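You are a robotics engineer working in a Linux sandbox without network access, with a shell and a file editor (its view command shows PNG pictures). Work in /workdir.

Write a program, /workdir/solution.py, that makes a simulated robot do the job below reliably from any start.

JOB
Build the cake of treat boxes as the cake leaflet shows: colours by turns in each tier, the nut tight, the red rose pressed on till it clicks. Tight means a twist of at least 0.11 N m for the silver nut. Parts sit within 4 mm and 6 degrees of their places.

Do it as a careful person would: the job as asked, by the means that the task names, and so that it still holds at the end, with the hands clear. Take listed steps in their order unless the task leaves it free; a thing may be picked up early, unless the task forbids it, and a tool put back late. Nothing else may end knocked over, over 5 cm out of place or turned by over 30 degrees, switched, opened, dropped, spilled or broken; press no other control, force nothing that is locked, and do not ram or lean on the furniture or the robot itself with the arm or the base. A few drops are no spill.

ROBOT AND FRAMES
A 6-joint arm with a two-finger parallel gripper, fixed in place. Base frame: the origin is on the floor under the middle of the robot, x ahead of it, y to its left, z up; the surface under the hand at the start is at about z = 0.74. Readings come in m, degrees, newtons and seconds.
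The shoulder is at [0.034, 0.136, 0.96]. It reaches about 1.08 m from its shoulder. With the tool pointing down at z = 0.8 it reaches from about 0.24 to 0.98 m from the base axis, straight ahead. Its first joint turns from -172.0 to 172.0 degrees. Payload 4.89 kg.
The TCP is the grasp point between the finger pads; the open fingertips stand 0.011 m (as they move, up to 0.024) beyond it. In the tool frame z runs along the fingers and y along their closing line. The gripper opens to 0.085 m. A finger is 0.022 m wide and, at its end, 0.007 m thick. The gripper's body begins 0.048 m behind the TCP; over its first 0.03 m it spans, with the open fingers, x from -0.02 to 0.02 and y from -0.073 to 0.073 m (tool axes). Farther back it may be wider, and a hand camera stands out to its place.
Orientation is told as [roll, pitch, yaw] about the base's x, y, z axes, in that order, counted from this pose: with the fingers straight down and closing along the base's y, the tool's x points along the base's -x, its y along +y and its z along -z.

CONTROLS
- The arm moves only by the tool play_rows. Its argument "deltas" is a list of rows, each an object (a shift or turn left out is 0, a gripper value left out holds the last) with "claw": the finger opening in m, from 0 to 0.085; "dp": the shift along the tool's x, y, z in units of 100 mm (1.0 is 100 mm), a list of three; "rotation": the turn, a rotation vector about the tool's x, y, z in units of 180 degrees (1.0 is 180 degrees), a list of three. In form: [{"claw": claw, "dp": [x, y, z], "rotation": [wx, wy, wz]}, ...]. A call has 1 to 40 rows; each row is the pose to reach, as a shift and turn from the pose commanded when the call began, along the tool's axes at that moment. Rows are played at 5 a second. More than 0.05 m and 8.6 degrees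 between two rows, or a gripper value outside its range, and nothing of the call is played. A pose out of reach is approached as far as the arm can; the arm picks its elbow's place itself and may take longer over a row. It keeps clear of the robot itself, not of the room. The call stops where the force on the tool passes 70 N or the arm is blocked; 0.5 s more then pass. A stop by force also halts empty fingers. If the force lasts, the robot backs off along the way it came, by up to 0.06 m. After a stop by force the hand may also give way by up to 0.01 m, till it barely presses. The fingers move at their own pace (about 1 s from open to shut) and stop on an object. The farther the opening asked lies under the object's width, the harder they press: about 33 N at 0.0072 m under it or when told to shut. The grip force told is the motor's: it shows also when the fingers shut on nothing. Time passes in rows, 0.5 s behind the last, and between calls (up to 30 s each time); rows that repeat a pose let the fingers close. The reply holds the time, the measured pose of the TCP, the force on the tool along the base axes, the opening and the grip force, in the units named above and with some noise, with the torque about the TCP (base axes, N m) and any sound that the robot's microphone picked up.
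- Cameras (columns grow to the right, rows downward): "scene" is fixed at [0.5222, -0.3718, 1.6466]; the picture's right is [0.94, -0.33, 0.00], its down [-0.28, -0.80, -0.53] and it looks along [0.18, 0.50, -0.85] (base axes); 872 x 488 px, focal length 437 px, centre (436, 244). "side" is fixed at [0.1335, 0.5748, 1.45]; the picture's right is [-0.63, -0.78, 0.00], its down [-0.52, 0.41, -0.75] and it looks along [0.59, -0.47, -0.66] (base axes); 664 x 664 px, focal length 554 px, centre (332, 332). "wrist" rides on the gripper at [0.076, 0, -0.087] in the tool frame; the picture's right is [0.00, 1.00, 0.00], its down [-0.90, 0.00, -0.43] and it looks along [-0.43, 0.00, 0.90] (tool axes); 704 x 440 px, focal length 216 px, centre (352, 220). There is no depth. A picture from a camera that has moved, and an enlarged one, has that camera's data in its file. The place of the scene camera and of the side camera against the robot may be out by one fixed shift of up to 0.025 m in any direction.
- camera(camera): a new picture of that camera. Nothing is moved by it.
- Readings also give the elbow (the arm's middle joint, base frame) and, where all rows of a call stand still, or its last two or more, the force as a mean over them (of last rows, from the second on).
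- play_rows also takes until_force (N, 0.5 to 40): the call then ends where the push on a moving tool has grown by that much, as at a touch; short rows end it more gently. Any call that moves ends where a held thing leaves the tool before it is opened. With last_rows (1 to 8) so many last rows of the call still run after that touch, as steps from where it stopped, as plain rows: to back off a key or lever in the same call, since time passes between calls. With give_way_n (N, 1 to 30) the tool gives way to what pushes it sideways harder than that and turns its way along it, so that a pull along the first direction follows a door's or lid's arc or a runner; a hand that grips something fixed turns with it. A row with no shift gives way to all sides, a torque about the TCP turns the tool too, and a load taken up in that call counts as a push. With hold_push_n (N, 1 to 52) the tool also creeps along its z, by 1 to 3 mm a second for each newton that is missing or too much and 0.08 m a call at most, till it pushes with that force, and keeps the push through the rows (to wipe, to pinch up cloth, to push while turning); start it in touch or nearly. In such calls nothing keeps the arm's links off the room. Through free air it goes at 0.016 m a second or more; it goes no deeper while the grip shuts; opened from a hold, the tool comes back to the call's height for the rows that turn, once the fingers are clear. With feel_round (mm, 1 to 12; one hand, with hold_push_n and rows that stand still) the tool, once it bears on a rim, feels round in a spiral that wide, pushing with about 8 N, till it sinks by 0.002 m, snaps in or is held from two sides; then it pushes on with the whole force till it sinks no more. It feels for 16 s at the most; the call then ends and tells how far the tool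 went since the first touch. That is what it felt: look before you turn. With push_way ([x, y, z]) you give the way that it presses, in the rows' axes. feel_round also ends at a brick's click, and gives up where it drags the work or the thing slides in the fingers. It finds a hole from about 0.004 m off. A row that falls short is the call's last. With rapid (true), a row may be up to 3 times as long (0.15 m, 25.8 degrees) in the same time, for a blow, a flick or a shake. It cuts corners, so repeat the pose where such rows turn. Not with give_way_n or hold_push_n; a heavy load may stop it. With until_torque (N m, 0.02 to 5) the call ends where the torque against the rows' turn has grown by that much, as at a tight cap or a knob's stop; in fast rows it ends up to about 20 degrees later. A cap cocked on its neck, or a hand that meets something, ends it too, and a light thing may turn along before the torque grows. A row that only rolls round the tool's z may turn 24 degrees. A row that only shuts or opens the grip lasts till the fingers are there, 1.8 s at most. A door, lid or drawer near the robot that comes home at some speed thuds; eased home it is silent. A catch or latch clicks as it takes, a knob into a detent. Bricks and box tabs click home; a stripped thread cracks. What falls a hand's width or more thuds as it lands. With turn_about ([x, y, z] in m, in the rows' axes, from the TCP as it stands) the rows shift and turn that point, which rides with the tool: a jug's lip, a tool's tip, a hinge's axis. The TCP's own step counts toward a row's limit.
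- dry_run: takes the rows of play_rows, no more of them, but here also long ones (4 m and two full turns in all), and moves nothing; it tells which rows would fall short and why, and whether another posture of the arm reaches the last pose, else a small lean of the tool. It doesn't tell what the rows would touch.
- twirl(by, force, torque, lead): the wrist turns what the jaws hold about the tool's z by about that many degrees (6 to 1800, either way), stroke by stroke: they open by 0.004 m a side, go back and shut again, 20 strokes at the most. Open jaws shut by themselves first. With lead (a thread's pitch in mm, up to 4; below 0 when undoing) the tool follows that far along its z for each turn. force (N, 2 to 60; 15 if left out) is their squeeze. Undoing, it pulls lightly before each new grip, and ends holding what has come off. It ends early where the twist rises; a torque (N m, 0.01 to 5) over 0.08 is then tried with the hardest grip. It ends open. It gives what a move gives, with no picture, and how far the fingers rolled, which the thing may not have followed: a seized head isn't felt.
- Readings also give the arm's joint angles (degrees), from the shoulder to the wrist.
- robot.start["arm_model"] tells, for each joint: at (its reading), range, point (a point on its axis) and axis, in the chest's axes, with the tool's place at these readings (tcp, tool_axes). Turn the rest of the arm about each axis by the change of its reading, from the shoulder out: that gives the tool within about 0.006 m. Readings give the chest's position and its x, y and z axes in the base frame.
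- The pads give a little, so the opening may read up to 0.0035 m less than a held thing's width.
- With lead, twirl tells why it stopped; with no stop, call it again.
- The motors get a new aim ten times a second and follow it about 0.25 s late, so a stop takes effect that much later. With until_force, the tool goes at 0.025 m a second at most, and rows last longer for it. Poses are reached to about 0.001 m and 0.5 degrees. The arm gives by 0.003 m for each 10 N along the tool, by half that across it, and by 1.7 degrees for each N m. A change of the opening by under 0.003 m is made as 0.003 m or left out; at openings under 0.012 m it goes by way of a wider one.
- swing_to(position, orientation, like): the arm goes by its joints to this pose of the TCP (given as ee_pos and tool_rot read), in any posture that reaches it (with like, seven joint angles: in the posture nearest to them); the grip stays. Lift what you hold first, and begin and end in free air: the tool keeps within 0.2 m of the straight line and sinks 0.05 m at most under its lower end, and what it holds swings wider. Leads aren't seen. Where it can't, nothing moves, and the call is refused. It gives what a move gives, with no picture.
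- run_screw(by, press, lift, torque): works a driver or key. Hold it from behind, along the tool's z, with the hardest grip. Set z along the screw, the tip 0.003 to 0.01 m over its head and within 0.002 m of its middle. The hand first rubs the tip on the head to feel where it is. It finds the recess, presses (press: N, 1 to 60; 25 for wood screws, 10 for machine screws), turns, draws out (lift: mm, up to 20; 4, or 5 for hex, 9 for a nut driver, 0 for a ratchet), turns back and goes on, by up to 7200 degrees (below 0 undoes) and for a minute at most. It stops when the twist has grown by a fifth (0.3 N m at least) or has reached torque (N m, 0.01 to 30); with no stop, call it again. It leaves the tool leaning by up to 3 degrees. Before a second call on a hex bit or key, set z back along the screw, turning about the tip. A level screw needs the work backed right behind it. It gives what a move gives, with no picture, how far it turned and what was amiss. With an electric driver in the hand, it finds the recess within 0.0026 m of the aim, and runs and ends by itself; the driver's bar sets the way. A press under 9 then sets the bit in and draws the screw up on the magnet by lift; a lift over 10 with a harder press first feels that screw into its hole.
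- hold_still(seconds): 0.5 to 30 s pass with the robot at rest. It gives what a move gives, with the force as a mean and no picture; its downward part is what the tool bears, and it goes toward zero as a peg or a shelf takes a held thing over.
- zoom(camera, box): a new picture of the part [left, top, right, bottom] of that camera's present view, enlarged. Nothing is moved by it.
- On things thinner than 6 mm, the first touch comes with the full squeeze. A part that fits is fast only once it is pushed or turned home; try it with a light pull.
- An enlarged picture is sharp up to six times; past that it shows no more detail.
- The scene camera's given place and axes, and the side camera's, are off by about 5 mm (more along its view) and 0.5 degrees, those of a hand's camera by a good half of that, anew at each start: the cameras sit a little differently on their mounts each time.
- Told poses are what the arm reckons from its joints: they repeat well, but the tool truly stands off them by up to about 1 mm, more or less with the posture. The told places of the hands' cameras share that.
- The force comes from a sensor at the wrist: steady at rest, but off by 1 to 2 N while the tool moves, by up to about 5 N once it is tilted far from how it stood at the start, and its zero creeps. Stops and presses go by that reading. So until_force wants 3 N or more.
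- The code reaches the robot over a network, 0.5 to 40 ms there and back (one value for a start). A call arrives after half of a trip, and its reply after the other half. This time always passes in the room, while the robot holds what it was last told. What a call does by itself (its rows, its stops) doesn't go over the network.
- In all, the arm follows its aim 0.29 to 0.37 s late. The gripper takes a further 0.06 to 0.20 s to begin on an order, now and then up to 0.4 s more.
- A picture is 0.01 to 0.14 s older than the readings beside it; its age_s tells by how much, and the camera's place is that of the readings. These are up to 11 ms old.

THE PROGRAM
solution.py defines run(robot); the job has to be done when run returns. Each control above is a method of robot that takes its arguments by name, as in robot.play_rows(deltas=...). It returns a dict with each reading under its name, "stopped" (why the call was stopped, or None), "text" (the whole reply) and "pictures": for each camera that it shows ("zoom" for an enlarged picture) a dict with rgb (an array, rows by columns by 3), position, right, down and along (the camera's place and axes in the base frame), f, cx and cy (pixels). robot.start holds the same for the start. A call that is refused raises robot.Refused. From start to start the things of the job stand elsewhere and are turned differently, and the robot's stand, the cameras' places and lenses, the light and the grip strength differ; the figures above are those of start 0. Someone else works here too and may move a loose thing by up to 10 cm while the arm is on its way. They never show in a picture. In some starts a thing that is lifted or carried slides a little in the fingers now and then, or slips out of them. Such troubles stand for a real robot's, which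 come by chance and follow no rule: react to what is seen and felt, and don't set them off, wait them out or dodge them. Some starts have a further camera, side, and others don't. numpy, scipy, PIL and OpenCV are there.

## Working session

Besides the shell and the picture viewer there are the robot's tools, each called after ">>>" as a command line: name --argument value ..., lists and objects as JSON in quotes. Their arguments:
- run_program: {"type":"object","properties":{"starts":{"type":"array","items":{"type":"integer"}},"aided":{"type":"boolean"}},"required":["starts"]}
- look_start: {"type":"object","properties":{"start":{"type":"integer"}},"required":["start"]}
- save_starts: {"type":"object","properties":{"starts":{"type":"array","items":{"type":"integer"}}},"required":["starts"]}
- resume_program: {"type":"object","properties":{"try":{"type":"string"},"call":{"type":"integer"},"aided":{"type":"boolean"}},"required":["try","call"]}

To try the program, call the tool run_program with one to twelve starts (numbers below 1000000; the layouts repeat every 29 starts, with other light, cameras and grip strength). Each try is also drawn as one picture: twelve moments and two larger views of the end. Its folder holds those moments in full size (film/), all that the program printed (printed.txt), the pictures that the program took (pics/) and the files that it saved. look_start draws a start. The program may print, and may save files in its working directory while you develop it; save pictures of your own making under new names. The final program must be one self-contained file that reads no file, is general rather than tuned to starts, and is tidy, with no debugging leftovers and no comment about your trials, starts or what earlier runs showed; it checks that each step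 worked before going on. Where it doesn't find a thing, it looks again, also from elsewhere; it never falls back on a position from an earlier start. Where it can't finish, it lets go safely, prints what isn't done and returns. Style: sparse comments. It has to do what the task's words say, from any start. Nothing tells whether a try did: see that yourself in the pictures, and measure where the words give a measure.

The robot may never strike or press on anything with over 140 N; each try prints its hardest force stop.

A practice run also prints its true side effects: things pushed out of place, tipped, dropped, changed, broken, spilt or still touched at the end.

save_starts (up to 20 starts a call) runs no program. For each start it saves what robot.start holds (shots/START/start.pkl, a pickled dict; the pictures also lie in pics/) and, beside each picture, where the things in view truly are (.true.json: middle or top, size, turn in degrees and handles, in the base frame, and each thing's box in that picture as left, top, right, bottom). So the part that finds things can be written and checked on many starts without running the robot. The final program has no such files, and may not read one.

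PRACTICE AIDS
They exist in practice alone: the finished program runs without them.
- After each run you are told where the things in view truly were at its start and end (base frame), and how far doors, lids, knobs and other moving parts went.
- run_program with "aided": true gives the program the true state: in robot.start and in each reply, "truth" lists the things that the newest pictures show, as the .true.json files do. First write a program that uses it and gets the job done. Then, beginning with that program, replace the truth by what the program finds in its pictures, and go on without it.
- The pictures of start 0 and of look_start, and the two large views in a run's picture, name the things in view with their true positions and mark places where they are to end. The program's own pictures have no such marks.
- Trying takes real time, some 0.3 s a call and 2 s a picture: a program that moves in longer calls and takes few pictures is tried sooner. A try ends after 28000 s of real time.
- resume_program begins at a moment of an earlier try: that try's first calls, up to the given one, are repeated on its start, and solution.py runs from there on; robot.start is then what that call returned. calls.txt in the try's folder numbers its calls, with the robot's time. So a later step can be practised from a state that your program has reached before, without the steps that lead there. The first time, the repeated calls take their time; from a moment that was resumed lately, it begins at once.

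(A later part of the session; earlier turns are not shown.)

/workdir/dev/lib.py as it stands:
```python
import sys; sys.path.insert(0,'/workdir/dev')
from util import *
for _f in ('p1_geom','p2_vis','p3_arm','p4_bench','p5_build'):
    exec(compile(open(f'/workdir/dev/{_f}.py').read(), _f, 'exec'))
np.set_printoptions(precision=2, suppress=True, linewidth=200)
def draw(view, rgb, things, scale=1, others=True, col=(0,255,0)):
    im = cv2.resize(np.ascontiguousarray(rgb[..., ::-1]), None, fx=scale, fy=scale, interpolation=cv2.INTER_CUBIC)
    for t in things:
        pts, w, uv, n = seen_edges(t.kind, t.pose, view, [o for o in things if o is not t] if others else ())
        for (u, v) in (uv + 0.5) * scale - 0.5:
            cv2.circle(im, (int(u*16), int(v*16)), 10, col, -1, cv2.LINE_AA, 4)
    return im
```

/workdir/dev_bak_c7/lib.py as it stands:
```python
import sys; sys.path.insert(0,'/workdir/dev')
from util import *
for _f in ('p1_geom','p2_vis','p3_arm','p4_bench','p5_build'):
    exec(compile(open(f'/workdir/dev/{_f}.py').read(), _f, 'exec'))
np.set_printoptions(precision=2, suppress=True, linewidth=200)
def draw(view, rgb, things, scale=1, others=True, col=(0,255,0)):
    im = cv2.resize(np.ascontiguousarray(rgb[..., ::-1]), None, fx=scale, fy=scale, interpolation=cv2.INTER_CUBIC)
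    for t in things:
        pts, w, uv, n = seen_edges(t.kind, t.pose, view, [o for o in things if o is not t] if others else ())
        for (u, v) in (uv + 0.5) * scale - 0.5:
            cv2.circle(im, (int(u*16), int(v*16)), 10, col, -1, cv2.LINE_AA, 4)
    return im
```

```bash
cd /workdir && cat dev/p3_arm.py dev/p4_bench.py
```

```text
# ---------------------------------------------------------------- moving

DOWN = np.diag([-1.0, 1.0, -1.0])


def hand(heading=0.0, lean=0.0):
    """The tool's axes with the camera looking toward heading and the fingers leaning that way."""
    return rot(heading * Z) @ rot(-lean * Y) @ DOWN


def heading_of(T):
    return yaw(frame(R=T[:3, :3] @ DOWN))


class Trouble(Exception):
    """A step did not go as planned."""


class Arm:
    def __init__(self, robot):
        self.robot, self.lens = robot, Lens()
        self.biases = [np.zeros(6)]  # the hand camera's account of the tool's pose less the readings'
        self.read(robot.start)
        model = robot.start["arm_model"]
        joints = np.array(model["point"]) + robot.start["chest position"]
        across = np.array(model["axis"][1])
        links = np.diff(joints[[1, 3, 4]], axis=0)
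        self.base = np.r_[joints[0, :2], joints[1, 2]]
        self.span = norm(links - np.outer(links @ across, across), axis=1).sum()
        self.offset = (joints[5] - self.base) @ across
        self.wrist = norm(np.cross(joints[6] - joints[5], self.pose[:3, 2]))
        self.length = (self.pose[:3, 3] - joints[5]) @ self.pose[:3, 2]

    def read(self, reply):
        turned = Rotation.from_euler("xyz", reply["tool_rot"], degrees=True)
        self.told = frame(reply["ee_pos"], turned.as_matrix() @ DOWN)
        bias = np.median(self.biases[-15:], 0)
        self.pose = frame(self.told[:3, 3] + bias[:3], rot(bias[3:]) @ self.told[:3, :3])
        self.opening = reply["width"]
        self.twist = reply["moment"][2]
        self.heard = str(reply.get("heard", ""))
        return reply.get("stopped")

    def bearing(self, T):
        """The first joint's angle at this pose of the tool."""
        to = T[:3, 3] - self.length * T[:3, 2] - self.base
        return np.arctan2(to[1], to[0]) - np.arcsin(np.clip(self.offset / max(norm(to[:2]), 1e-6), -1, 1))

    def reaches(self, T, spare=0.012, roll=158 * DEG):
        """Whether the arm gets there elbow up, within the wrist's range and with the wrist well above the table."""
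        across = flat(self.bearing(T) + np.pi / 2)
        axis = np.cross(across, T[:3, 2])
        if norm(axis) < 0.35:
            return False
        axis /= norm(axis)
        joint = T[:3, 3] - self.length * T[:3, 2] + self.wrist * axis
        to = joint - self.base
        within = 0.22 < norm(to - (to @ across) * across) < self.span - spare
        return within and axis @ T[:3, 0] >= np.cos(roll) and joint[2] > 0.87

    def angles(self, T):
        """The tool's lean as a rotation vector, and its heading within the wrist's range."""
        bearing = self.bearing(T)
        return swing(-T[:3, 2]), bearing + wrap(heading_of(T) - bearing)

    def path(self, goals, step, start=None):
        poses = [self.pose if start is None else start]
        for goal in goals:
            start = poses[-1]
            (lean0, heading0), (lean1, heading1) = self.angles(start), self.angles(goal)
            tipping, turning = norm(lean1 - lean0), abs(heading1 - heading0)
            turn = np.hypot(tipping, turning) + 0.5 * min(tipping, turning)
            count = int(np.ceil(max(norm(goal[:3, 3] - start[:3, 3]) / step, turn / (7.5 * DEG), 1)))
            for t in np.arange(1, count + 1) / count:
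                R = rot(lean0 + t * (lean1 - lean0)) @ hand(heading0 + t * (heading1 - heading0))
                poses.append(frame(start[:3, 3] + t * (goal[:3, 3] - start[:3, 3]), R))
        return poses[1:]

    def play(self, poses, claw=None, **options):
        """Plays the poses in as many calls as they need; tells why the arm stopped, if it did."""
        while poses:
            rows = []
            for relative in inv(self.pose) @ np.array(poses[:40]):
                turn = rotvec(relative[:3, :3]) / np.pi
                if norm(turn) > 0.94:
                    break
                rows.append({"dp": (relative[:3, 3] * 10).tolist(), "rotation": turn.tolist()})
            if claw is not None:
                rows[0]["claw"] = float(claw)
            stopped = self.read(self.robot.play_rows(deltas=rows, **options))
            if stopped:
                return stopped
            poses, claw = poses[len(rows):], None

    def go(self, *goals, claw=None, step=0.04):
        """Moves through free air by way of the goals."""
        stopped = self.play(self.path(goals + goals[-1:], step), claw)
        if stopped:
            raise Trouble(f"the arm was stopped: {stopped}")

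    def feel(self, *goals, step=4 * MM, force=4):
        """Moves slowly by way of the goals; tells whether it got there without touching anything."""
        return not self.play(self.path(goals, step), until_force=force)

    def grip(self, opening):
        self.read(self.robot.play_rows(deltas=[{"claw": float(opening)}]))

    def look(self, points=None, margin=6 * MM):
        """A picture of the hand camera, enlarged to frame these points if there are any."""
        if points is None:
            picture = self.robot.camera(camera="wrist")["pictures"]["wrist"]
        else:
            whole = self.robot.start["pictures"]["wrist"]
            extent = np.array(whole["rgb"].shape[1::-1], float)
            at = apply(inv(self.pose @ self.lens.error @ MOUNT), np.atleast_2d(points))
            scale = whole["f"] / np.maximum(at[:, 2:], 0.03)
            low = ((at[:, :2] - margin) * scale + extent / 2).min(0).clip(0, extent)
            high = ((at[:, :2] + margin) * scale + extent / 2).max(0).clip(0, extent)
            half = extent / 2 * np.clip(((high - low) / extent).max(), 1 / 6, 1)
            centre = np.clip((low + high) / 2, half, extent - half)
            box = [int(v) for v in np.r_[centre - half, centre + half]]
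            picture = self.robot.zoom(camera="wrist", box=box)["pictures"]["zoom"]
        view = View(picture, self.opening, self.lens)
        self.biases.append(np.r_[view.tool[:3, 3] - self.told[:3, 3], rotvec(view.tool[:3, :3] @ self.told[:3, :3].T)])
        self.pose = view.tool
        return view

    def vantage(self, point, distance, heading=0.0, lean=0.0, ahead=0.0):
        """A pose whose camera sees the point from this distance, that angle ahead of the tool's axis."""
        outward = flat(self.bearing(frame(point, DOWN)) + np.pi / 2)
        for extra, turn in itertools.product(np.arange(0, 50, 5) * DEG, (0, 25 * DEG, -25 * DEG)):
            R = rot(-extra * outward) @ hand(heading + turn, lean)
            T = frame(point - R @ (MOUNT[:3, 3] + distance * np.array([-np.sin(ahead), 0, np.cos(ahead)])), R)
            if self.reaches(T, 0.02):
                return T
        raise Trouble("a place to look from is out of reach")


# ---------------------------------------------------------------- the bench

MAT_HEIGHT, MAT_THICKNESS = 0.75, 10 * MM
PARTS = (PLATE, PINK, BLUE, CREAM, GREEN, ROSE, COLUMN, NUT)  # the plainest to see come first
SEATED = 2.8 * MM  # the most that a part's corner may be off its place
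UPPER_FLOOR = FLOOR + COLUMN.height + SMALL_FLOOR
NUT_SEAT = FLOOR + COLUMN.height + PLATE.height

Place = collections.namedtuple("Place", "kind height angle", defaults=[0.0])
COLUMN_PLACE, PLATE_PLACE = Place(COLUMN, FLOOR), Place(PLATE, FLOOR + COLUMN.height)
NUT_PLACE, ROSE_PLACE = Place(NUT, NUT_SEAT + 6 * MM), Place(ROSE, ROD_TOP - 7 * MM)  # where they first come to rest
LOWER_TIER = [Place((PINK, BLUE)[k % 2], FLOOR, (45 + 45 * k) * DEG) for k in range(8)]
UPPER_TIER = [Place((GREEN, CREAM)[k % 2], UPPER_FLOOR, (30 + 60 * k) * DEG) for k in range(6)]


def mat_colour(view):
    """The chroma of the largest greenish area in a view."""
    tints = cv2.GaussianBlur(chroma(view.logs), (0, 0), 1)
    greenish = (view.clear > 0) & (view.logs[..., 1] > 4) & (tints[..., 0] < -0.05)
    count, labels, stats, _ = cv2.connectedComponentsWithStats(cv2.erode(greenish.astype(np.uint8), np.ones((3, 3))))
    return np.median(tints[labels == 1 + stats[1:, cv2.CC_STAT_AREA].argmax()], 0) if count > 1 else view.lens.mat


def mat_corners(views, stand):
    x, y = [stand[k, 3] + np.arange(-reach, reach, 2 * MM) for k, reach in enumerate((0.35, 0.55))]
    points = np.dstack([*np.meshgrid(x, y, indexing="ij"), np.full((len(x), len(y)), stand[2, 3])])
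    mat = np.zeros(points.shape[:2], bool)
    for view in views:
        uv = view.project(points)
        mat |= (likeness("mat", sample(view.logs, uv), view.lens.mat) > 0.5) & (sample(view.clear, uv) > 0.99)
    if not mat.any():
        raise Trouble("the mat is not to be seen")
    x, y = x[mat.sum(1) > 0.4 * mat.sum(1).max()], y[mat.sum(0) > 0.4 * mat.sum(0).max()]
    return np.array([x[0], y[0]]) - MM, np.array([x[-1], y[-1]]) + MM


def leaflet_foot(views, edge):
    """The line behind this point of the mat's edge where wood gives way to paper; the edge itself if none shows."""
    lines = [frame(edge + x * X, rot(turn * DEG * Z)) for x in np.arange(0.01, 0.16, 2 * MM) for turn in range(-30, 31)]
    sides = np.array([[x, y, 0] for x in (-2.5 * MM, 2.5 * MM) for y in np.arange(-0.16, 0.16, 8 * MM)])
    points, rises, seen = np.array([apply(line, sides) for line in lines]), 0.0, 1e-6
    for view in views:
        uv = view.project(points)
        before, behind = np.split(chroma(sample(view.logs, uv))[..., 1], 2, axis=1)
        shown = np.minimum(*np.split(sample(view.clear, uv), 2, axis=1)) > 0.99
        rises, seen = rises + shown * np.clip((behind - before) / 0.08, -1, 1), seen + shown
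    scores = (rises / seen).mean(1)
    note("leaflet %.2f" % scores.max(), (lines[scores.argmax()][:3, 3] - edge) / MM, yaw(lines[scores.argmax()]) / DEG)
    return lines[scores.argmax()] if scores.max() > 0.5 else frame(edge)


class Bench:
    """What stands where: the mat, the cake so far and the loose parts."""

    def __init__(self, stand, views):
        low, high = mat_corners(views, stand)
        self.stand, self.low, self.high, self.level = Thing(STAND, stand), low, high, stand[2, 3]
        self.built, self.loose, self.doubtful = {}, [], []
        foot = leaflet_foot(views, np.array([high[0], stand[1, 3], self.level - MAT_THICKNESS]))
        leaflet = Kind("leaflet", [block((0, 0.3), (-0.3, 0.3), (-0.1, 0))], {})
        self.leaflet = Thing(leaflet, foot @ frame(R=rot(-60 * DEG * Y)))
        batten = Kind("batten", [block((low[0], high[0]), (-0.01, 0.01), (-0.01, 0.015))], {})
        self.battens = [Thing(batten, frame([0, y, self.level])) for y in (low[1] - 0.01, high[1] + 0.01)]

    def things(self, but=None):
        return [thing for thing in [self.stand, *self.built.values(), *self.loose] if thing is not but]

    def on_mat(self, points, margin=0.0):
        return ((points[..., :2] > self.low + margin) & (points[..., :2] < self.high - margin)).all(-1)

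    def ground(self, points, margin=0.0):
        return self.level - MAT_THICKNESS * ~self.on_mat(points, margin)

    def settled(self, thing):
        """The part's pose, raised if it would be sunk in the ground."""
        return shifted(thing.pose, max((self.ground(thing.corners, 8 * MM) - thing.corners[:, 2]).max(), 0) * Z)

    def clearance(self, points, but=None, enough=0.012):
        """How far these points stay from everything; below zero where they come too near the ground."""
        if (points[:, 2] - self.ground(points)).min() < 0.8 * MM:
            return -1.0
        gap = enough
        for thing in self.things(but) + [self.leaflet] + self.battens:
            near = points[norm(points - thing.middle, axis=1) < thing.kind.radius + gap]
            if len(near):
                gap = min(gap, thing.distance(near).min())
        return gap

    def pose(self, place, rise=0.0, out=0.0):
        """The pose of a part in its place in the cake, or that far above and outside it."""
        radius = place.kind.orbit + out if place.kind.orbit else 0.0
        plate = self.built[PLATE_PLACE] if place in UPPER_TIER else self.stand
        at = np.r_[plate.pose[:2, 3], self.level + place.height + rise] + radius * flat(place.angle)
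        return frame(at, rot(place.angle * Z))

    def misfit(self, place, pose):
        """How far the farthest corner of a part at this pose is from where it belongs."""
        goal = self.pose(place)
        if not place.kind.orbit:
            goal = goal @ frame(R=rot(yaw(pose) * Z))
        off = (apply(pose, place.kind.corners) - apply(goal, place.kind.corners)) * [1, 1, 0.7]  # heights are less sure
        return norm(off, axis=1).max()

    def stand_shift(self, views, held=()):
        """How far the views show the large plate to be from where it was; None if they don't show it there."""
        pose, others = self.stand.pose, [*self.built.values(), *held]
        stages = ((OUTLINE, [view.masked() for view in views], 6 * MM), (STAND, views, 1 * MM))
        for kind, seen, reach in stages:
            pose = fit(kind, pose, seen, shift=reach, rise=0.001 * MM, lean=1e-6, reach=reach, others=others)
        edges = np.mean([agreement(kind, pose, seen, others)[0] for kind, seen, _ in stages])
        note("stand", (pose - self.stand.pose)[:2, 3] / MM, round(edges, 2))
        return (pose - self.stand.pose)[:3, 3] * [1, 1, 0] if edges > 0.3 else None

    def move_cake(self, by):
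        for thing in [self.stand, *self.built.values()]:
            thing.pose = shifted(thing.pose, by)

    def missing(self, kind):
        return kind.count - sum(thing.kind is kind for thing in self.things())

    def strays(self):
        """The loose parts that lie on the cake."""
        centre = self.stand.pose[:2, 3]
        return [thing for thing in self.loose if norm(thing.corners[:, :2] - centre, axis=1).min() < 0.08]

    def berths(self, places, rise):
        """Those of the places where a part could rest this far above the mat, on the ground or on other things."""
        if rise <= -MAT_THICKNESS:
            places = places[~self.on_mat(places)]
        points = np.c_[places, np.full(len(places), self.level + rise + 6 * MM)]
        gap = np.full(len(places), np.inf)
        for thing in self.things() + [self.leaflet]:
            near = norm(points - thing.middle, axis=1) < thing.kind.radius + 0.02
            gap[near] = np.minimum(gap[near], thing.distance(points[near]))
        return places[(gap > 0) & ((gap < 0.02) | (rise <= 0)) & (self.leaflet.distance(points) > 0.02 * (rise > 0))]

    def adopt(self, found, least):
        """Lists the surest of these as loose parts, as far as any are missing."""
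        for thing in surest_first(found):
            if thing.score > least and self.missing(thing.kind) > 0 and not overlap(thing, self.things()):
                self.loose.append(thing)

    def take_stock(self, views, dropped=False, around=None):
        """Adds to the loose parts those that the views show: first those that rest flat, then any that have tumbled."""
        low, high = self.low - [0.11, 0.04], self.high + [0.08, 0.04]
        if around is not None:
            low, high = around - 0.11, around + 0.11
        places, plans, found = grid(low, high), [], {kind: [] for kind in PARTS}
        for view in views:
            middle = view.on_level(np.array(view.clear.shape[::-1])[None] / 2, self.level)[0, :2]
            plans.append(Plan(view, np.maximum(low - 0.04, middle - 0.22), np.minimum(high + 0.04, middle + 0.22),
                              self.level + 0.03))
        rises = (-0.005, 0.025, 0.05, 0.075, 0.1) if dropped else (-0.005,)
        for rests, rise in [(usual_rests, 0), (usual_rests, -MAT_THICKNESS)] + [(odd_rests, rise) for rise in rises]:
            for plan in plans:
                plan.discount(self.things())
            for kind in PARTS:
                if self.missing(kind) > 0:
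                    for thing in search(kind, plans, self.berths(places, rise), rests(kind, self.level + rise),
                                        self.things(), self.missing(kind) + 2):
                        nearest = thing.middle[:2].clip(self.low - 0.03, self.high + [0.05, 0])
                        thing.score -= 3 * norm(thing.middle[:2] - nearest)
                        found[kind].append(thing)
                    self.adopt(found[kind], 0.6 if around is None else 0.8)
        self.doubtful = []
        for kind in PARTS:
            self.adopt(found[kind], 0.35)
            rest = [thing for thing in found[kind] if thing.score > 0.2 and not overlap(thing, self.things())]
            self.doubtful += surest_first(rest)[:3]
```

```bash
cd /workdir && sed -n 1,330p dev/p5_build.py
```

```text
# ---------------------------------------------------------------- building

ROOM = 6 * MM  # between each finger and a part that it is to grip
SQUEEZE, LIGHT_SQUEEZE = 7.5 * MM, 2.5 * MM
SNUG, TIGHT = 0.08, 0.14  # N m: the nut is spun down to the first, then turned on till it bears the second
SLIDES = sorted(itertools.product((0, 6, -6, 14, -14, 24, -24), (0, 4, 8), (0, 8, -8)),  # pitch, drop in mm, spin
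                key=lambda slide: np.abs(slide) @ [2, 3, 2])


def grasp(kind, turn, lean, past=0.0):
    """The tool's pose in the frame of the part that it holds."""
    height = max(kind.grip, kind.ledge + 2 * MM + 11 * MM * abs(np.sin(lean)))
    return frame(height * Z + past * np.sin(lean) * flat(turn), hand(turn, lean)) @ frame(-fingertip(kind.width) * Z)


def body_grasp(kind, turn, way):
    """The tool's pose in the frame of a box that it holds by lid and bottom, short of the flower."""
    out = flat(turn)
    tip = max(kind.width / 2 + 3 * MM, (kind.corners @ out).max() - 20 * MM)
    axes = np.c_[np.cross(out, way * Z), way * Z, -out]
    return frame((tip + fingertip(kind.ledge)) * out + kind.ledge / 2 * Z, axes)


def by_body(G):
    return abs(G[2, 1]) > 0.7


def breadth(kind, G):
    """The width that the fingers span in this grasp."""
    return kind.ledge if by_body(G) else kind.width


def backed(T, kind, gap=0.012):
    """The pose from which the fingers go straight in to grip at T."""
    return T @ frame(-(kind.height - kind.grip + gap) * Z)


class Baker:
    def __init__(self, robot):
        self.robot, self.arm = robot, Arm(robot)
        self.bench = None
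        self.held = None  # its pose is in the tool frame
        self.nudges = itertools.cycle(((0, 0), (-0.04, 0.05), (0.02, -0.05), (-0.07, -0.03)))

    # Finding things

    def find_stand(self):
        low, high = np.array([0.3, -0.5]), np.array([1.05, 0.6])
        level = self.bench.level if self.bench else MAT_HEIGHT
        for x, y in ((0.68, 0.05), (0.58, 0.05), (0.7, 0.3), (0.7, -0.2)):
            self.move(frame([x, y, 1.12], hand()), claw=0.085)
            view = self.arm.look()
            if not self.bench:
                view.lens.mat = mat_colour(view)
            plan = Plan(view, low, high, level + RIM)
            for found in plan.propose(OUTLINE, grid(low, high, 3 * MM), [frame(level * Z)], 1):
                if found.score > 0.46:
                    return found.pose
        raise Trouble("the large plate is not to be seen")

    def view_mat(self, stand):
        views, nudge = [], next(self.nudges)
        for dx, dy in ((-0.13, 0), (-0.13, 0.26), (0.06, 0.26), (0.06, 0), (0.06, -0.26), (-0.13, -0.26)):
            point = stand[:3, 3] + [dx + nudge[0], dy + nudge[1], 0.01]
            self.move(self.arm.vantage(point, 0.36, ahead=8 * DEG), claw=0.085)
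            views.append(self.arm.look(point, 0.185))
        return views

    def view_cake(self, stand):
        views = []
        for heading in (-80 * DEG, 80 * DEG):
            self.move(self.arm.vantage(stand[:3, 3] + 0.06 * Z, 0.26, heading, 15 * DEG, 15 * DEG), claw=0.085)
            views.append(self.arm.look(Thing(STAND, stand).corners, 0.015))
        return views

    def follow_cake(self):
        """Views the cake from two sides, and looks round for it if it is not where it was."""
        bench = self.bench
        for _ in range(2):
            views = self.view_cake(bench.stand.pose)
            shift = bench.stand_shift(views)
            if shift is not None:
                bench.move_cake(shift * (norm(shift) > 0.8 * MM))
                return views
            bench.move_cake((self.find_stand() - bench.stand.pose)[:3, 3])
        raise Trouble("the large plate could not be measured")

    def touch_floor(self, stand):
        """The height of the large plate's floor, by a light touch."""
        arm = self.arm
        floor = frame(stand[:3, 3] + [-0.06, 0, FLOOR + fingertip(0.02)], hand())
        arm.go(shifted(floor, 0.15 * Z), claw=0.02)
        arm.go(shifted(floor, 0.02 * Z), shifted(floor, 5 * MM * Z))
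        missed = arm.feel(shifted(floor, -6 * MM * Z), step=0.7 * MM, force=3)
        height = arm.pose[2, 3] - fingertip(arm.opening)
        arm.go(shifted(floor, 0.15 * Z))
        if missed:
            raise Trouble("the large plate is not where it was seen")
        return height

    def survey(self):
        self.arm.lens.error = np.eye(4)
        stand = self.find_stand()
        views, close = self.view_mat(stand), self.view_cake(stand)
        stand = calibrate(stand, views + close, 5 * MM)
        if agreement(STAND, stand, close)[0] < 0.55:
            raise Trouble("the large plate could not be measured")
        note("seen", stand[:3, 3] / MM)
        stand[2, 3] = self.touch_floor(stand) - FLOOR
        stand = calibrate(stand, views + close, 0.1 * MM)
        self.bench = Bench(stand, views)
        self.bench.take_stock(views)
        note("survey", stand[:3, 3] / MM, self.bench.low, self.bench.high, np.array(agreement(STAND, stand, close)), "missing", [(k.name, self.bench.missing(k)) for k in PARTS if self.bench.missing(k)], "odd", [t for t in self.bench.loose if t.score < 0.6 or tilt(t.pose) > 0.05], "doubtful", self.bench.doubtful)

    def check(self, place, views):
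        """Looks for a part in its place, and lists it as built or, if it is off, as loose."""
        bench, kind = self.bench, place.kind
        felt = bench.built.pop(place, None)
        others, found = list(bench.built.values()), []
        for rise, lean, reach, doubt in ((0.6, 0.3, 1.5, 0), (4, 8, 4, 0.2 / len(views))):
            pose = fit(kind, bench.pose(place), views, rise=rise * MM, lean=lean * DEG, reach=reach * MM, others=others)
            found.append(Thing(kind, pose, np.prod(agreement(kind, pose, views, others)) - doubt))
        thing = max(found, key=lambda thing: thing.score)
        note("check", round(place.angle / DEG), thing, "misfit %.1f" % (bench.misfit(place, thing.pose) / MM))
        snap(views[-1], [thing] + others)
        if thing.score > 0.45 and bench.misfit(place, thing.pose) < SEATED and kind is not ROSE:
            bench.built[place] = thing
        elif felt and not kind.orbit:
            bench.built[place] = felt  # it was felt going down the rod
        else:
            bench.adopt([thing], 0.45)
        return place in bench.built

    def spot(self, thing, views, reach, tumbled=False):
        """Measures a loose part afresh, within reach of where it was; tells how well the last view bears it out."""
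        bench, kind, middle = self.bench, thing.kind, thing.middle
        margin, known = reach + kind.radius + 0.03, bench.things(thing)
        plans = [Plan(view, middle[:2] - margin, middle[:2] + margin, middle[2]) for view in views[-1 - tumbled:]]
        groups = odd_rests(kind, thing.corners[:, 2].min()) if tumbled else usual_rests(kind, bench.level)
        places = grid(middle[:2] - reach, middle[:2] + reach)
        found = search(kind, plans, places, groups, known, 1 if tumbled else 3, views, [thing.pose])
        score = min(found[0].score, np.prod(agreement(kind, found[0].pose, views[-1:], known))) if found else 0.0
        note("spot", tumbled, "%.2f" % score, found[:2])
        if score > 0.3:
            thing.pose, thing.score = collar_side(found[0].pose, views) if kind is NUT else found[0].pose, score
        return score

    def locate(self, thing, heading):
        """Looks at a loose part from near by, and around it if it has gone; gives the views that show it."""
        arm, opening = self.arm, thing.kind.width + 2 * ROOM
        for distance, reach in ((0.2, 0.03), (0.3, 0.12), (0.2, 0.03)):
            self.move(arm.vantage(thing.middle, distance, heading, ahead=8 * DEG), claw=opening)
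            views = [arm.look(thing.corners, reach + 0.01)]
            score = self.spot(thing, views, reach)
            if reach > 0.1:
                continue
            if score > 0.15 and (score < 0.7 or tilt(thing.pose) > 5 * DEG):
                aside = heading - np.copysign(90 * DEG, wrap(heading - arm.bearing(arm.pose)))
                self.move(arm.vantage(thing.middle, distance, aside, 15 * DEG, 8 * DEG))
                views.append(arm.look(thing.corners, reach + 0.01))
                score = self.spot(thing, views, 0.02, tumbled=True)
            if score > 0.5:
                return views
        return None

    def hunt(self, lost):
        """Looks from three sides for a part that has fallen out of the fingers."""
        arm, bench = self.arm, self.bench
        point, views = np.r_[lost.middle[:2], bench.level + 0.03], []
        for heading in (-90 * DEG, 90 * DEG, 0):
            self.move(arm.vantage(point, 0.32, heading, 15 * DEG, 8 * DEG), claw=0.085)
            views.append(arm.look(point, 0.14))
        for thing in bench.loose:
            if apart(thing.pose, lost.pose) < 0.11:
                self.spot(thing, views, 0.02)
        bench.take_stock(views, dropped=True, around=point[:2])
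        note("hunt", bench.missing(lost.kind), bench.loose[-1:], bench.doubtful)

    # Moving about

    def move(self, goal, claw=None):
        """Goes to a pose above the loose parts, round or over the cake."""
        arm, bench = self.arm, self.bench
        if not bench:
            return arm.go(goal, claw=claw)
        points = np.vstack([hand_points(round(opening / MM)) for opening in {arm.opening, claw or arm.opening}])
        if self.held:
            points = np.vstack([points, apply(self.held.pose, self.held.kind.surface)])

        def raised(T, height):
            return shifted(T, max(bench.level + height - apply(T, points)[:, 2].min(), 0) * Z)

        def detours(a, b):
            centre = bench.stand.pose[:3, 3] * [1, 1, 0]
            first, last = [np.arctan2(*(T[:3, 3] - centre)[1::-1]) for T in (a, b)]
            poses = arm.path([b], 0.02, a)
            short = wrap(last - first)
            for way in (short, short - np.sign(short) * 2 * np.pi):
                angles = np.linspace(first, first + way, len(poses) + 2)[1:]
                yield [frame(centre + max(0.1, apart(T, bench.stand.pose)) * flat(angle) + T[2, 3] * Z, T[:3, :3])
                       for T, angle in zip(poses, angles)][1::2]

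        def clear(T, ends):
            needed = min(0.006 + 0.15 * min(apart(T, end) for end in ends), 0.012)
            return arm.reaches(T, 0.002, np.pi) and bench.clearance(apply(T, points), enough=0.013) > needed

        for height in np.arange(0.07, 0.24, 0.015):
            a, b = raised(arm.pose, height), raised(goal, height)
            for via in ([], *detours(a, b)):
                if all(clear(T, (a, b)) for T in arm.path([a, *via, b], 0.015, a)):
                    return arm.go(a, a, *via, b, b, goal, claw=claw)
        raise Trouble("there is no clear way for the arm")

    def room_for(self, kind, pose, G, but=None):
        """The open hand's clearance in this grasp of a part at this pose, and on its ways to and from it."""
        T = pose @ G
        poses = [T, shifted(T, 0.02 * Z), backed(T, kind), shifted(backed(T, kind), 0.04 * Z)]
        if not all(self.arm.reaches(tool) for tool in poses + [shifted(T, 0.075 * Z)]):
            return -1.0
        points = hand_points(round((breadth(kind, G) + 2 * ROOM) / MM))
        return min(self.bench.clearance(apply(tool, points), but) for tool in poses)

    # Picking up

    def choose_grasp(self, thing, goal):
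        """A grasp that takes the part to its goal or, failing that, to a better spot; and whether it is the first."""
        kind, thing.pose = thing.kind, self.bench.settled(thing)
        if kind.orbit:
            # The camera makes a box out best from its rounded side.
            direct = [(side + turn, 0, cost + abs(turn) / 10)
                      for side, cost in ((180, 0), (0, 16)) for turn in range(-60, 61, 20)]
        else:
            axis = thing.pose[:3, 2]
            thing.pose = frame(thing.pose[:3, 3], rot(swing(axis)) @ rot(np.arctan2(axis[1], axis[0]) * Z))
            direct = [(a, 25 * (kind is COLUMN), 0) for a in range(0, 360, 15)]
        others = [(a, lean, abs(lean) / 5) for a in range(0, 360, 15) for lean in (0, 15, 25, 35, -25, -45, -60, -75)]
        side, ends = np.eye(4), [np.eye(4)] + [kind.over] * (kind is COLUMN)
        if kind in (NUT, ROSE) and thing.pose[2, 2] < -0.4:
            side, direct = kind.over, []
            others = [(a, lean, cost) for a in range(0, 360, 15) for lean, cost in ((-60, 0), (-45, 10))]
        direct, others = [[(cost - past / 6, side @ grasp(kind, turn * DEG, lean * DEG, past * MM))
                           for turn, lean, cost in choices for past in ((6, 3, 0) if lean else (6,))]
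                          for choices in (direct, others)]
        bodily = [(0, body_grasp(kind, way * turn * DEG, side)) for turn in (60, 75, 90, 165, 180) if kind.orbit
                  for way, side in itertools.product((1, -1), repeat=2)]
        for choices in (direct, others, bodily):
            options = []
            for (cost, G), end in itertools.product(choices, ends):
                T = thing.pose @ end @ G
                if T[2, 2] < -0.48:
                    options.append((cost + abs(wrap(heading_of(T) - self.arm.bearing(T))) + 8 * (1 + T[2, 2]), end, G))
            best, lowest = None, np.inf
            for cost, end, G in sorted(options, key=lambda option: option[0]):
                if cost >= lowest:
                    break
                room = self.room_for(kind, thing.pose @ end, G, thing)
                if choices is direct and kind.orbit and room > 0:
                    room = min(room, self.room_for(kind, goal, G, thing))
                cost += (0.012 - room) / MM
                if room > (2 if choices is direct else 0.5) * MM and cost < lowest:
                    best, lowest = (end, G), cost
            if best:
                thing.pose = thing.pose @ best[0]
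                return best[1], choices is direct
        return None, False

    def pick(self, thing, goal):
        """Picks the part up; tells whether it is then held as its goal needs."""
        arm, bench, kind = self.arm, self.bench, thing.kind
        G, _ = self.choose_grasp(thing, goal)
        views = self.locate(thing, 0.0 if G is None else heading_of(thing.pose @ G))
        if not views:
            bench.loose.remove(thing)
            return False
        G, direct = self.choose_grasp(thing, goal)
        if G is None:
            note("no grasp", thing)
            return False
        before, width = Thing(kind, thing.pose), breadth(kind, G)
        self.move(backed(thing.pose @ G, kind), claw=width + 2 * ROOM)
        views.append(arm.look(thing.corners, 0.01))
        score, axis = self.spot(thing, views, 0.004), thing.pose[:3, 2]
        if kind is COLUMN:
            axis = axis * np.sign(axis @ before.pose[:3, 2])
        if score < 0.45 or norm(thing.middle - before.middle) > 0.005 or axis @ before.pose[:3, 2] < 0.9:
            return False
        if not kind.orbit:
            tipped = rot(np.cross(before.pose[:3, 2], axis)) @ before.pose[:3, :3]
            thing.pose = frame(thing.middle, tipped) @ frame(-kind.middle)
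        T = bench.settled(thing) @ G
        if not arm.feel(backed(T, kind, 4 * MM), T, T):
            raise Trouble(f"the fingers met something at the {kind.name}")
        arm.grip(width - (LIGHT_SQUEEZE if by_body(G) else SQUEEZE))
        note("gripped", direct, arm.opening, arm.force, "lean %.0f" % (np.arccos(-T[2, 2]) / DEG))
        if not self.grips(width):
            raise Trouble(f"the {kind.name} is not between the fingers")
        bench.loose.remove(thing)
        pose = inv(arm.pose) @ thing.pose
        self.held = Thing(kind, shifted(pose, -apply(pose, G[:3, 3])[1] * Y))
        if not arm.feel(*[shifted(arm.pose, 0.02 * Z)] * 2, force=10):
            raise Trouble(f"the {kind.name} does not come along")
        self.inspect()
        return direct

    def grips(self, width):
        return -4.5 * MM < self.arm.opening - width < 3 * MM

    def held_width(self):
        return breadth(self.held.kind, inv(self.held.pose))

    def holding(self):
        return self.held and self.grips(self.held_width())

    def inspect(self):
        """Measures how the part sits in the fingers, where it may have slid."""
        arm, kind = self.arm, self.held.kind
        view = arm.look(apply(arm.pose, self.held.corners), 0.01)
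        others = [thing for thing in self.bench.things() if apart(thing.pose, arm.pose) < 0.15]
        pads = (fingertip(self.held_width()) - 6 * MM) * Z
        best, highest = None, 0.0
        expected = apply(view.tool, self.held.corners)
        for pitch, drop, spin in SLIDES:
            slid = frame(pads, rot(pitch * DEG * Y)) @ frame(-pads) @ self.held.pose @ frame(R=rot(spin * DEG * Z))
            guess = shifted(view.tool @ slid, -drop * MM * Z)
            pose = fit(kind, guess, [view], 1.5 * MM, 1 * MM, 2 * DEG, 5 * DEG, 1.5 * MM, others)
            edges, colours = agreement(kind, pose, [view], others)
            score = edges + 0.05 * np.exp(-(norm(apply(pose, kind.corners) - expected, axis=1).max() / 0.003) ** 2)
            if score > highest + 0.02 and colours > 0.4:
```

```bash
cd /workdir && sed -n 331,640p dev/p5_build.py; cat dev/t_light.py
```

```text
                best, highest = pose, score
            if highest > 0.85:
                break
        snap(view, [Thing(kind, pose if best is None else best)])
        if highest < 0.58 or not self.holding():
            raise Trouble(f"the {kind.name} is not in the fingers as it should be")
        change = inv(self.held.pose) @ inv(view.tool) @ best
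        note("inspect", change[:3, 3] / MM, rotvec(change[:3, :3]) / DEG, round(highest, 2))
        self.held.pose = inv(view.tool) @ best

    def fetch(self, kind, goal):
        bench, tried = self.bench, []
        for _ in range(5):
            loose = [thing for thing in bench.loose if thing.kind is kind]
            if not loose:
                loose = [thing for thing in bench.doubtful
                         if thing.kind is kind and not overlap(thing, bench.things())][:1]
                if not loose:
                    break
                bench.doubtful.remove(loose[0])
                bench.loose += loose
            tried.append(min(loose, key=lambda thing: apart(thing.pose, goal) + tilt(thing.pose) - 0.2 * thing.score
                             + 0.5 * tried.count(thing)))
            if self.pick(tried[-1], goal):
                return
            if self.held:
                self.set_aside()
        raise Trouble(f"no {kind.name} could be found and picked up")

    # Setting down

    def carrying(self, pose):
        """The tool's pose that brings the held part to this pose."""
        return pose @ inv(self.held.pose)

    def let_go(self):
        """Opens the fingers and draws them clear; gives the part where it was left."""
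        arm, kind = self.arm, self.held.kind
        thing = Thing(kind, arm.pose @ self.held.pose)
        arm.grip(self.held_width() + 2 * ROOM)
        self.held = None
        arm.go(backed(arm.pose, kind), step=0.015)
        return thing

    def attitude(self):
        """How the held part can be set down: upright, or as near to that as the grasp allows."""
        kind, fingers = self.held.kind, self.held.pose[2, :3]
        if by_body(inv(self.held.pose)):
            return min((rests[0][:3, :3] for rests in usual_rests(kind, 0)), key=lambda R: R[2] @ fingers)
        lean = swing(-fingers)
        # An upturned part is laid on its side first; a box held from the side is set on its edge, to tip home.
        give = 90 * DEG if norm(lean) > 90 * DEG else max(norm(lean) - 45 * DEG, 0) * bool(kind.orbit)
        return rot(-lean * give / (norm(lean) + 1e-9))

    def set_aside(self):
        """Puts the held part on a free spot of the mat, to be gripped afresh."""
        arm, bench, kind = self.arm, self.bench, self.held.kind
        G, tipped = inv(self.held.pose), self.attitude()
        fingers = apply(G, hand_points(round((self.held_width() + 2 * ROOM) / MM)))
        lift = np.clip((kind.corners @ tipped[2]).min() - (fingers @ tipped[2]).min() + 1.2 * MM, 0, 5 * MM)
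        spots = [shifted(rest, [*xy, lift]) for rest in resting(kind, bench.level, tipped, 30 * DEG)
                 for xy in grid(bench.low + 0.03, bench.high - 0.03, 0.02)]

        def cost(spot):
            T = self.carrying(spot)
            return apart(spot, arm.pose) + 0.03 * abs(wrap(heading_of(T) - arm.bearing(T)))

        def better(spot):
            following = self.choose_grasp(Thing(kind, spot), spot)[0]
            return following is not None and not by_body(following)

        spots.sort(key=cost)
        for gap, spot in itertools.product((0.03, 0.015), spots):
            body = apply(spot, kind.surface) + MM * Z
            if (bench.on_mat(body, 0.015).all() and arm.reaches(frame(spot[:3, 3] + 0.13 * Z, hand()), 0.04)
                    and bench.clearance(body, enough=gap) >= gap
                    and self.room_for(kind, spot, G) > 0.2 * gap and (not by_body(G) or better(spot))):
                break
        else:
            raise Trouble(f"there is no room to put the {kind.name} down")
        note("set aside", Thing(kind, spot))
        self.move(self.carrying(shifted(spot, 0.02 * Z)))
        self.inspect()
        arm.feel(self.carrying(shifted(spot, 4 * MM * Z)))
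        arm.feel(self.carrying(shifted(spot, -1 * MM * Z)), step=1 * MM)
        bench.loose.append(self.let_go())

    def aim(self):
        """Measures the held part and the cake; gives the shift at which the cake is seen from here."""
        bench = self.bench
        self.inspect()
        view = self.arm.look(bench.stand.corners)
        shift = bench.stand_shift([view], [Thing(self.held.kind, view.tool @ self.held.pose)])
        if shift is None or norm(shift) > 2 * MM:
            raise Trouble("the cake is not where it was")
        return shift

    def set_box(self, place):
        arm, bench, kind = self.arm, self.bench, place.kind

        def at(rise, out=0.0):
            return self.carrying(bench.pose(place, rise, out))

        self.fetch(kind, bench.pose(place, out=4 * MM))
        for _ in range(3):
            self.move(at(kind.height + 0.012, 4 * MM))
            self.inspect()
            arm.go(at(kind.ledge + 4 * MM, 4 * MM), step=0.015)
            if arm.feel(at(9 * MM, 4 * MM), at(9 * MM), at(9 * MM)):
                arm.feel(at(-0.3 * MM), step=1.5 * MM)
            self.inspect()
            note("down %.1f" % (bench.misfit(place, arm.pose @ self.held.pose) / MM), arm.force)
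            if bench.misfit(place, arm.pose @ self.held.pose) < 0.65 * SEATED:
                thing = self.let_go()
                if self.check(place, [arm.look(thing.corners, 0.01)]):
                    return
                break
        raise Trouble(f"the {kind.name} does not sit in its place")

    def thread(self, place):
        """Brings a part down over the rod till it rests."""
        arm, bench, kind = self.arm, self.bench, place.kind
        self.fetch(kind, bench.pose(place))
        heading, shift = arm.bearing(bench.stand.pose @ frame(R=DOWN)), np.zeros(3)

        def at(height):
            pose = shifted(bench.pose(place, height - place.height), shift)
            return self.carrying(pose @ frame(R=rot((heading - heading_of(self.carrying(pose))) * Z)))

        def height():
            return (arm.pose @ self.held.pose)[2, 3] - bench.level

        for _ in range(3):
            self.move(at(ROD_TOP + 0.012))
            shift = 0.5 * self.aim()
            arm.go(at(ROD_TOP + 3 * MM), step=0.01)
            if not arm.feel(at(ROD_TOP - 4 * MM), step=1 * MM, force=8):
                note("blocked", height() / MM, arm.force)
                shift = self.feel_for_rod(at(ROD_TOP + 1 * MM))
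            if shift is None:
                shift = np.zeros(3)
                continue
            arm.feel(at(place.height + 3 * MM), step=(3 if kind in (COLUMN, PLATE) else 1) * MM, force=10)
            arm.feel(at(place.height - 4 * MM), step=0.8 * MM, force=6)
            note("rests at", height() / MM, arm.force)
            if height() < place.height + 3 * MM:
                return
        raise Trouble(f"the {kind.name} does not go down the rod")

    def feel_for_rod(self, above):
        """Tries spots round the aim till the held part slips over the rod; gives its offset there."""
        arm = self.arm
        for radius, count in ((0.9 * MM, 6), (1.8 * MM, 12)):
            for angle in np.arange(count) * 2 * np.pi / count:
                T = shifted(above, radius * flat(angle))
                arm.go(shifted(arm.pose, (above - arm.pose)[2, 3] * Z), T)
                if arm.feel(shifted(T, -5 * MM * Z), step=1 * MM, force=6):
                    note("found rod", radius, angle / DEG)
                    return (arm.pose @ self.held.pose - self.bench.stand.pose)[:3, 3] * [1, 1, 0]
        return None

    def set_on_rod(self, place):
        self.thread(place)
        self.bench.built[place] = self.let_go()

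    # The steps of the leaflet

    def fill(self, places):
        for thing in self.bench.strays():
            self.pick(thing, thing.pose)
            if self.held:
                self.set_aside()
        for place in places:
            if place not in self.bench.built:
                (self.set_box if place.kind.orbit else self.set_on_rod)(place)
        views = self.follow_cake()
        if not all([self.check(place, views) for place in places]):
            raise Trouble("a part is not in its place")

    def wring(self):
        """Turns the nut on in short steps, reading the twist after each; gives the twist if it is then tight."""
        arm, start, idle, borne = self.arm, self.arm.pose, self.arm.twist, []
        arm.grip(0)
        arm.play([arm.pose @ frame(2 * MM * Z)])  # a light push keeps the cake from turning along
        for _ in range(20):
            if len(borne) == 3 or not self.grips(NUT.width) or arm.play([arm.pose @ frame(R=rot(4 * DEG * Z))]):
                break
            if arm.twist - idle > TIGHT:
                borne.append(arm.twist - idle)
            note("twist %.2f idle %.2f" % (arm.twist - idle, idle))
        arm.grip(NUT.width + 2 * ROOM)
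        arm.go(start)
        return np.mean(borne) if len(borne) == 3 else None

    def tighten(self):
        arm, bench = self.arm, self.bench
        nut = bench.built[NUT_PLACE]
        G = grasp(NUT, arm.bearing(bench.stand.pose @ frame(R=DOWN)), 0)
        T = bench.pose(Place(NUT, NUT_SEAT), 1.5 * MM) @ G
        self.move(backed(T, NUT, 0.025), claw=NUT.width + 2 * ROOM)
        if not arm.feel(backed(T, NUT, 4 * MM), T, T):
            raise Trouble("the fingers met something at the nut")
        for _ in range(10):
            snug = arm.read(self.robot.twirl(by=900, force=15, lead=1.0, torque=SNUG))
            note("twirl", snug, arm.pose[:3, 3] / MM)
            arm.go(T)
            twist = snug and self.wring()
            if twist:
                break
        else:
            raise Trouble("the nut does not get tight")
        arm.go(backed(T, NUT, 0.025), step=0.015)
        views = self.follow_cake()
        others = bench.things(nut)
        nut.pose = fit(NUT, bench.pose(Place(NUT, NUT_SEAT)), views, shift=1 * MM, lean=1 * DEG, others=others)
        note("nut", nut, np.array(agreement(NUT, nut.pose, views, others)))
        if nut.pose[2, 3] > bench.level + NUT_SEAT + 3 * MM:
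            raise Trouble("the nut is not down on the small plate")
        print(f"The nut is tight at {twist:.2f} N m.")

    def press_rose(self):
        arm = self.arm
        self.thread(ROSE_PLACE)
        rest = arm.pose
        for force in (20, 28, 36):
            arm.feel(shifted(rest, -force * 0.6 * MM * Z), step=0.8 * MM, force=force)
            note("pressed", force, arm.heard, (arm.pose - rest)[:3, 3] / MM, arm.force)
            if "snap" in arm.heard or "click" in arm.heard:
                self.bench.built[ROSE_PLACE] = self.let_go()
                return
        raise Trouble("the rose does not click")

    def recover(self, places):
        """Gets the hand free and takes stock anew."""
        arm, bench = self.arm, self.bench
        arm.read(self.robot.hold_still(seconds=1.0))
        if self.holding():
            try:
                self.set_aside()
            except Trouble:
                if self.holding():
                    raise
        lost, self.held = self.held and Thing(self.held.kind, arm.pose @ self.held.pose), None
        arm.grip(min(arm.opening + 0.015, 0.085))
        arm.go(arm.pose @ frame(-0.03 * Z), step=0.015)
        if not bench:
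            return
        if not lost:
            bench.loose = []
        views = self.follow_cake()
        for place in places:
            self.check(place, views)
        if lost and bench.missing(lost.kind) > 0:
            self.hunt(lost)
        if any(bench.missing(kind) > 0 for kind in PARTS):
            bench.take_stock(self.view_mat(bench.stand.pose), dropped=True)
            note("stock", "missing", [(k.name, self.bench.missing(k)) for k in PARTS if self.bench.missing(k)], "odd", [t for t in self.bench.loose if t.score < 0.6 or tilt(t.pose) > 0.05], "doubtful", self.bench.doubtful)

    def insist(self, step, places=()):
        for attempt in range(4 + len(places) // 2):
            try:
                if attempt:
                    self.recover(places)
                step()
                return True
            except (Trouble, self.robot.Refused) as trouble:
                print(f"Trying again: {trouble}.")
        return False

    def withdraw(self):
        """Puts down what is held, on whatever is below if need be, and takes the hand away."""
        arm = self.arm
        if self.holding():
            with contextlib.suppress(Trouble):
                self.set_aside()
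        if self.holding():
            arm.feel(shifted(arm.pose, (self.bench.level - arm.pose[2, 3]) * Z))
            self.let_go()
        self.held = None
        if self.bench:
            self.move(frame(self.bench.stand.pose[:3, 3] + [-0.2, 0, 0.3], hand()), claw=0.085)

    def build(self):
        steps = [("finding the parts", self.survey, [])]
        for name, places in (("the column", [COLUMN_PLACE]), ("the large boxes", LOWER_TIER),
                             ("the small plate", [PLATE_PLACE]), ("the small boxes", UPPER_TIER),
                             ("the nut", [NUT_PLACE])):
            steps.append((name, functools.partial(self.fill, places), places))
        steps += [("tightening the nut", self.tighten, []), ("the rose", self.press_rose, [ROSE_PLACE])]
        while steps and self.insist(*steps[0][1:]):
            steps.pop(0)
        try:
            self.withdraw()
        except (Trouble, self.robot.Refused) as trouble:
            print(f"The hand could not be withdrawn: {trouble}.")
        print("Not done: " + ", ".join(step[0] for step in steps) + "." if steps else "The cake is built.")


def run(robot):
    Baker(robot).build()
exec(open('/workdir/dev/lib.py').read())
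rows=[]
for d in glob.glob('/workdir/shots/*'):
    k=int(d.split('/')[-1]); st=pickle.load(open(d+'/start.pkl','rb')); p=st['pictures']['wrist']
    lens=Lens(); v=View(p,0.085,lens); lens.mat=mat_colour(v)
    m=cv2.erode(((likeness('mat',v.logs,lens.mat)>0.8)&(v.clear>0)).astype(np.uint8),np.ones((5,5)))>0
    g=np.asarray(p['rgb'],np.float32); hp=g[...,0]-g[...,1]; hp-=cv2.GaussianBlur(hp,(0,0),2)
    gr=np.abs(cv2.Laplacian(cv2.GaussianBlur(g[...,1],(0,0),0.5),-1))
    rows.append((k,np.median(g[...,1][m]),(g.min(2)>245).mean()*100,*(lens.mat*100),hp[m].std(),np.percentile(gr,99.5),m.mean()*100))
rows=np.array(rows)
for j,n in enumerate(('matG','clip%','r-g','b-g','grain','sharp','mat%'),1):
    o=rows[np.argsort(rows[:,j])]
    print(n,'low',' '.join('%d:%.1f'%(r[0],r[j]) for r in o[:6]),'| med %.1f | high'%np.median(o[:,j]),' '.join('%d:%.1f'%(r[0],r[j]) for r in o[-7:]))
```

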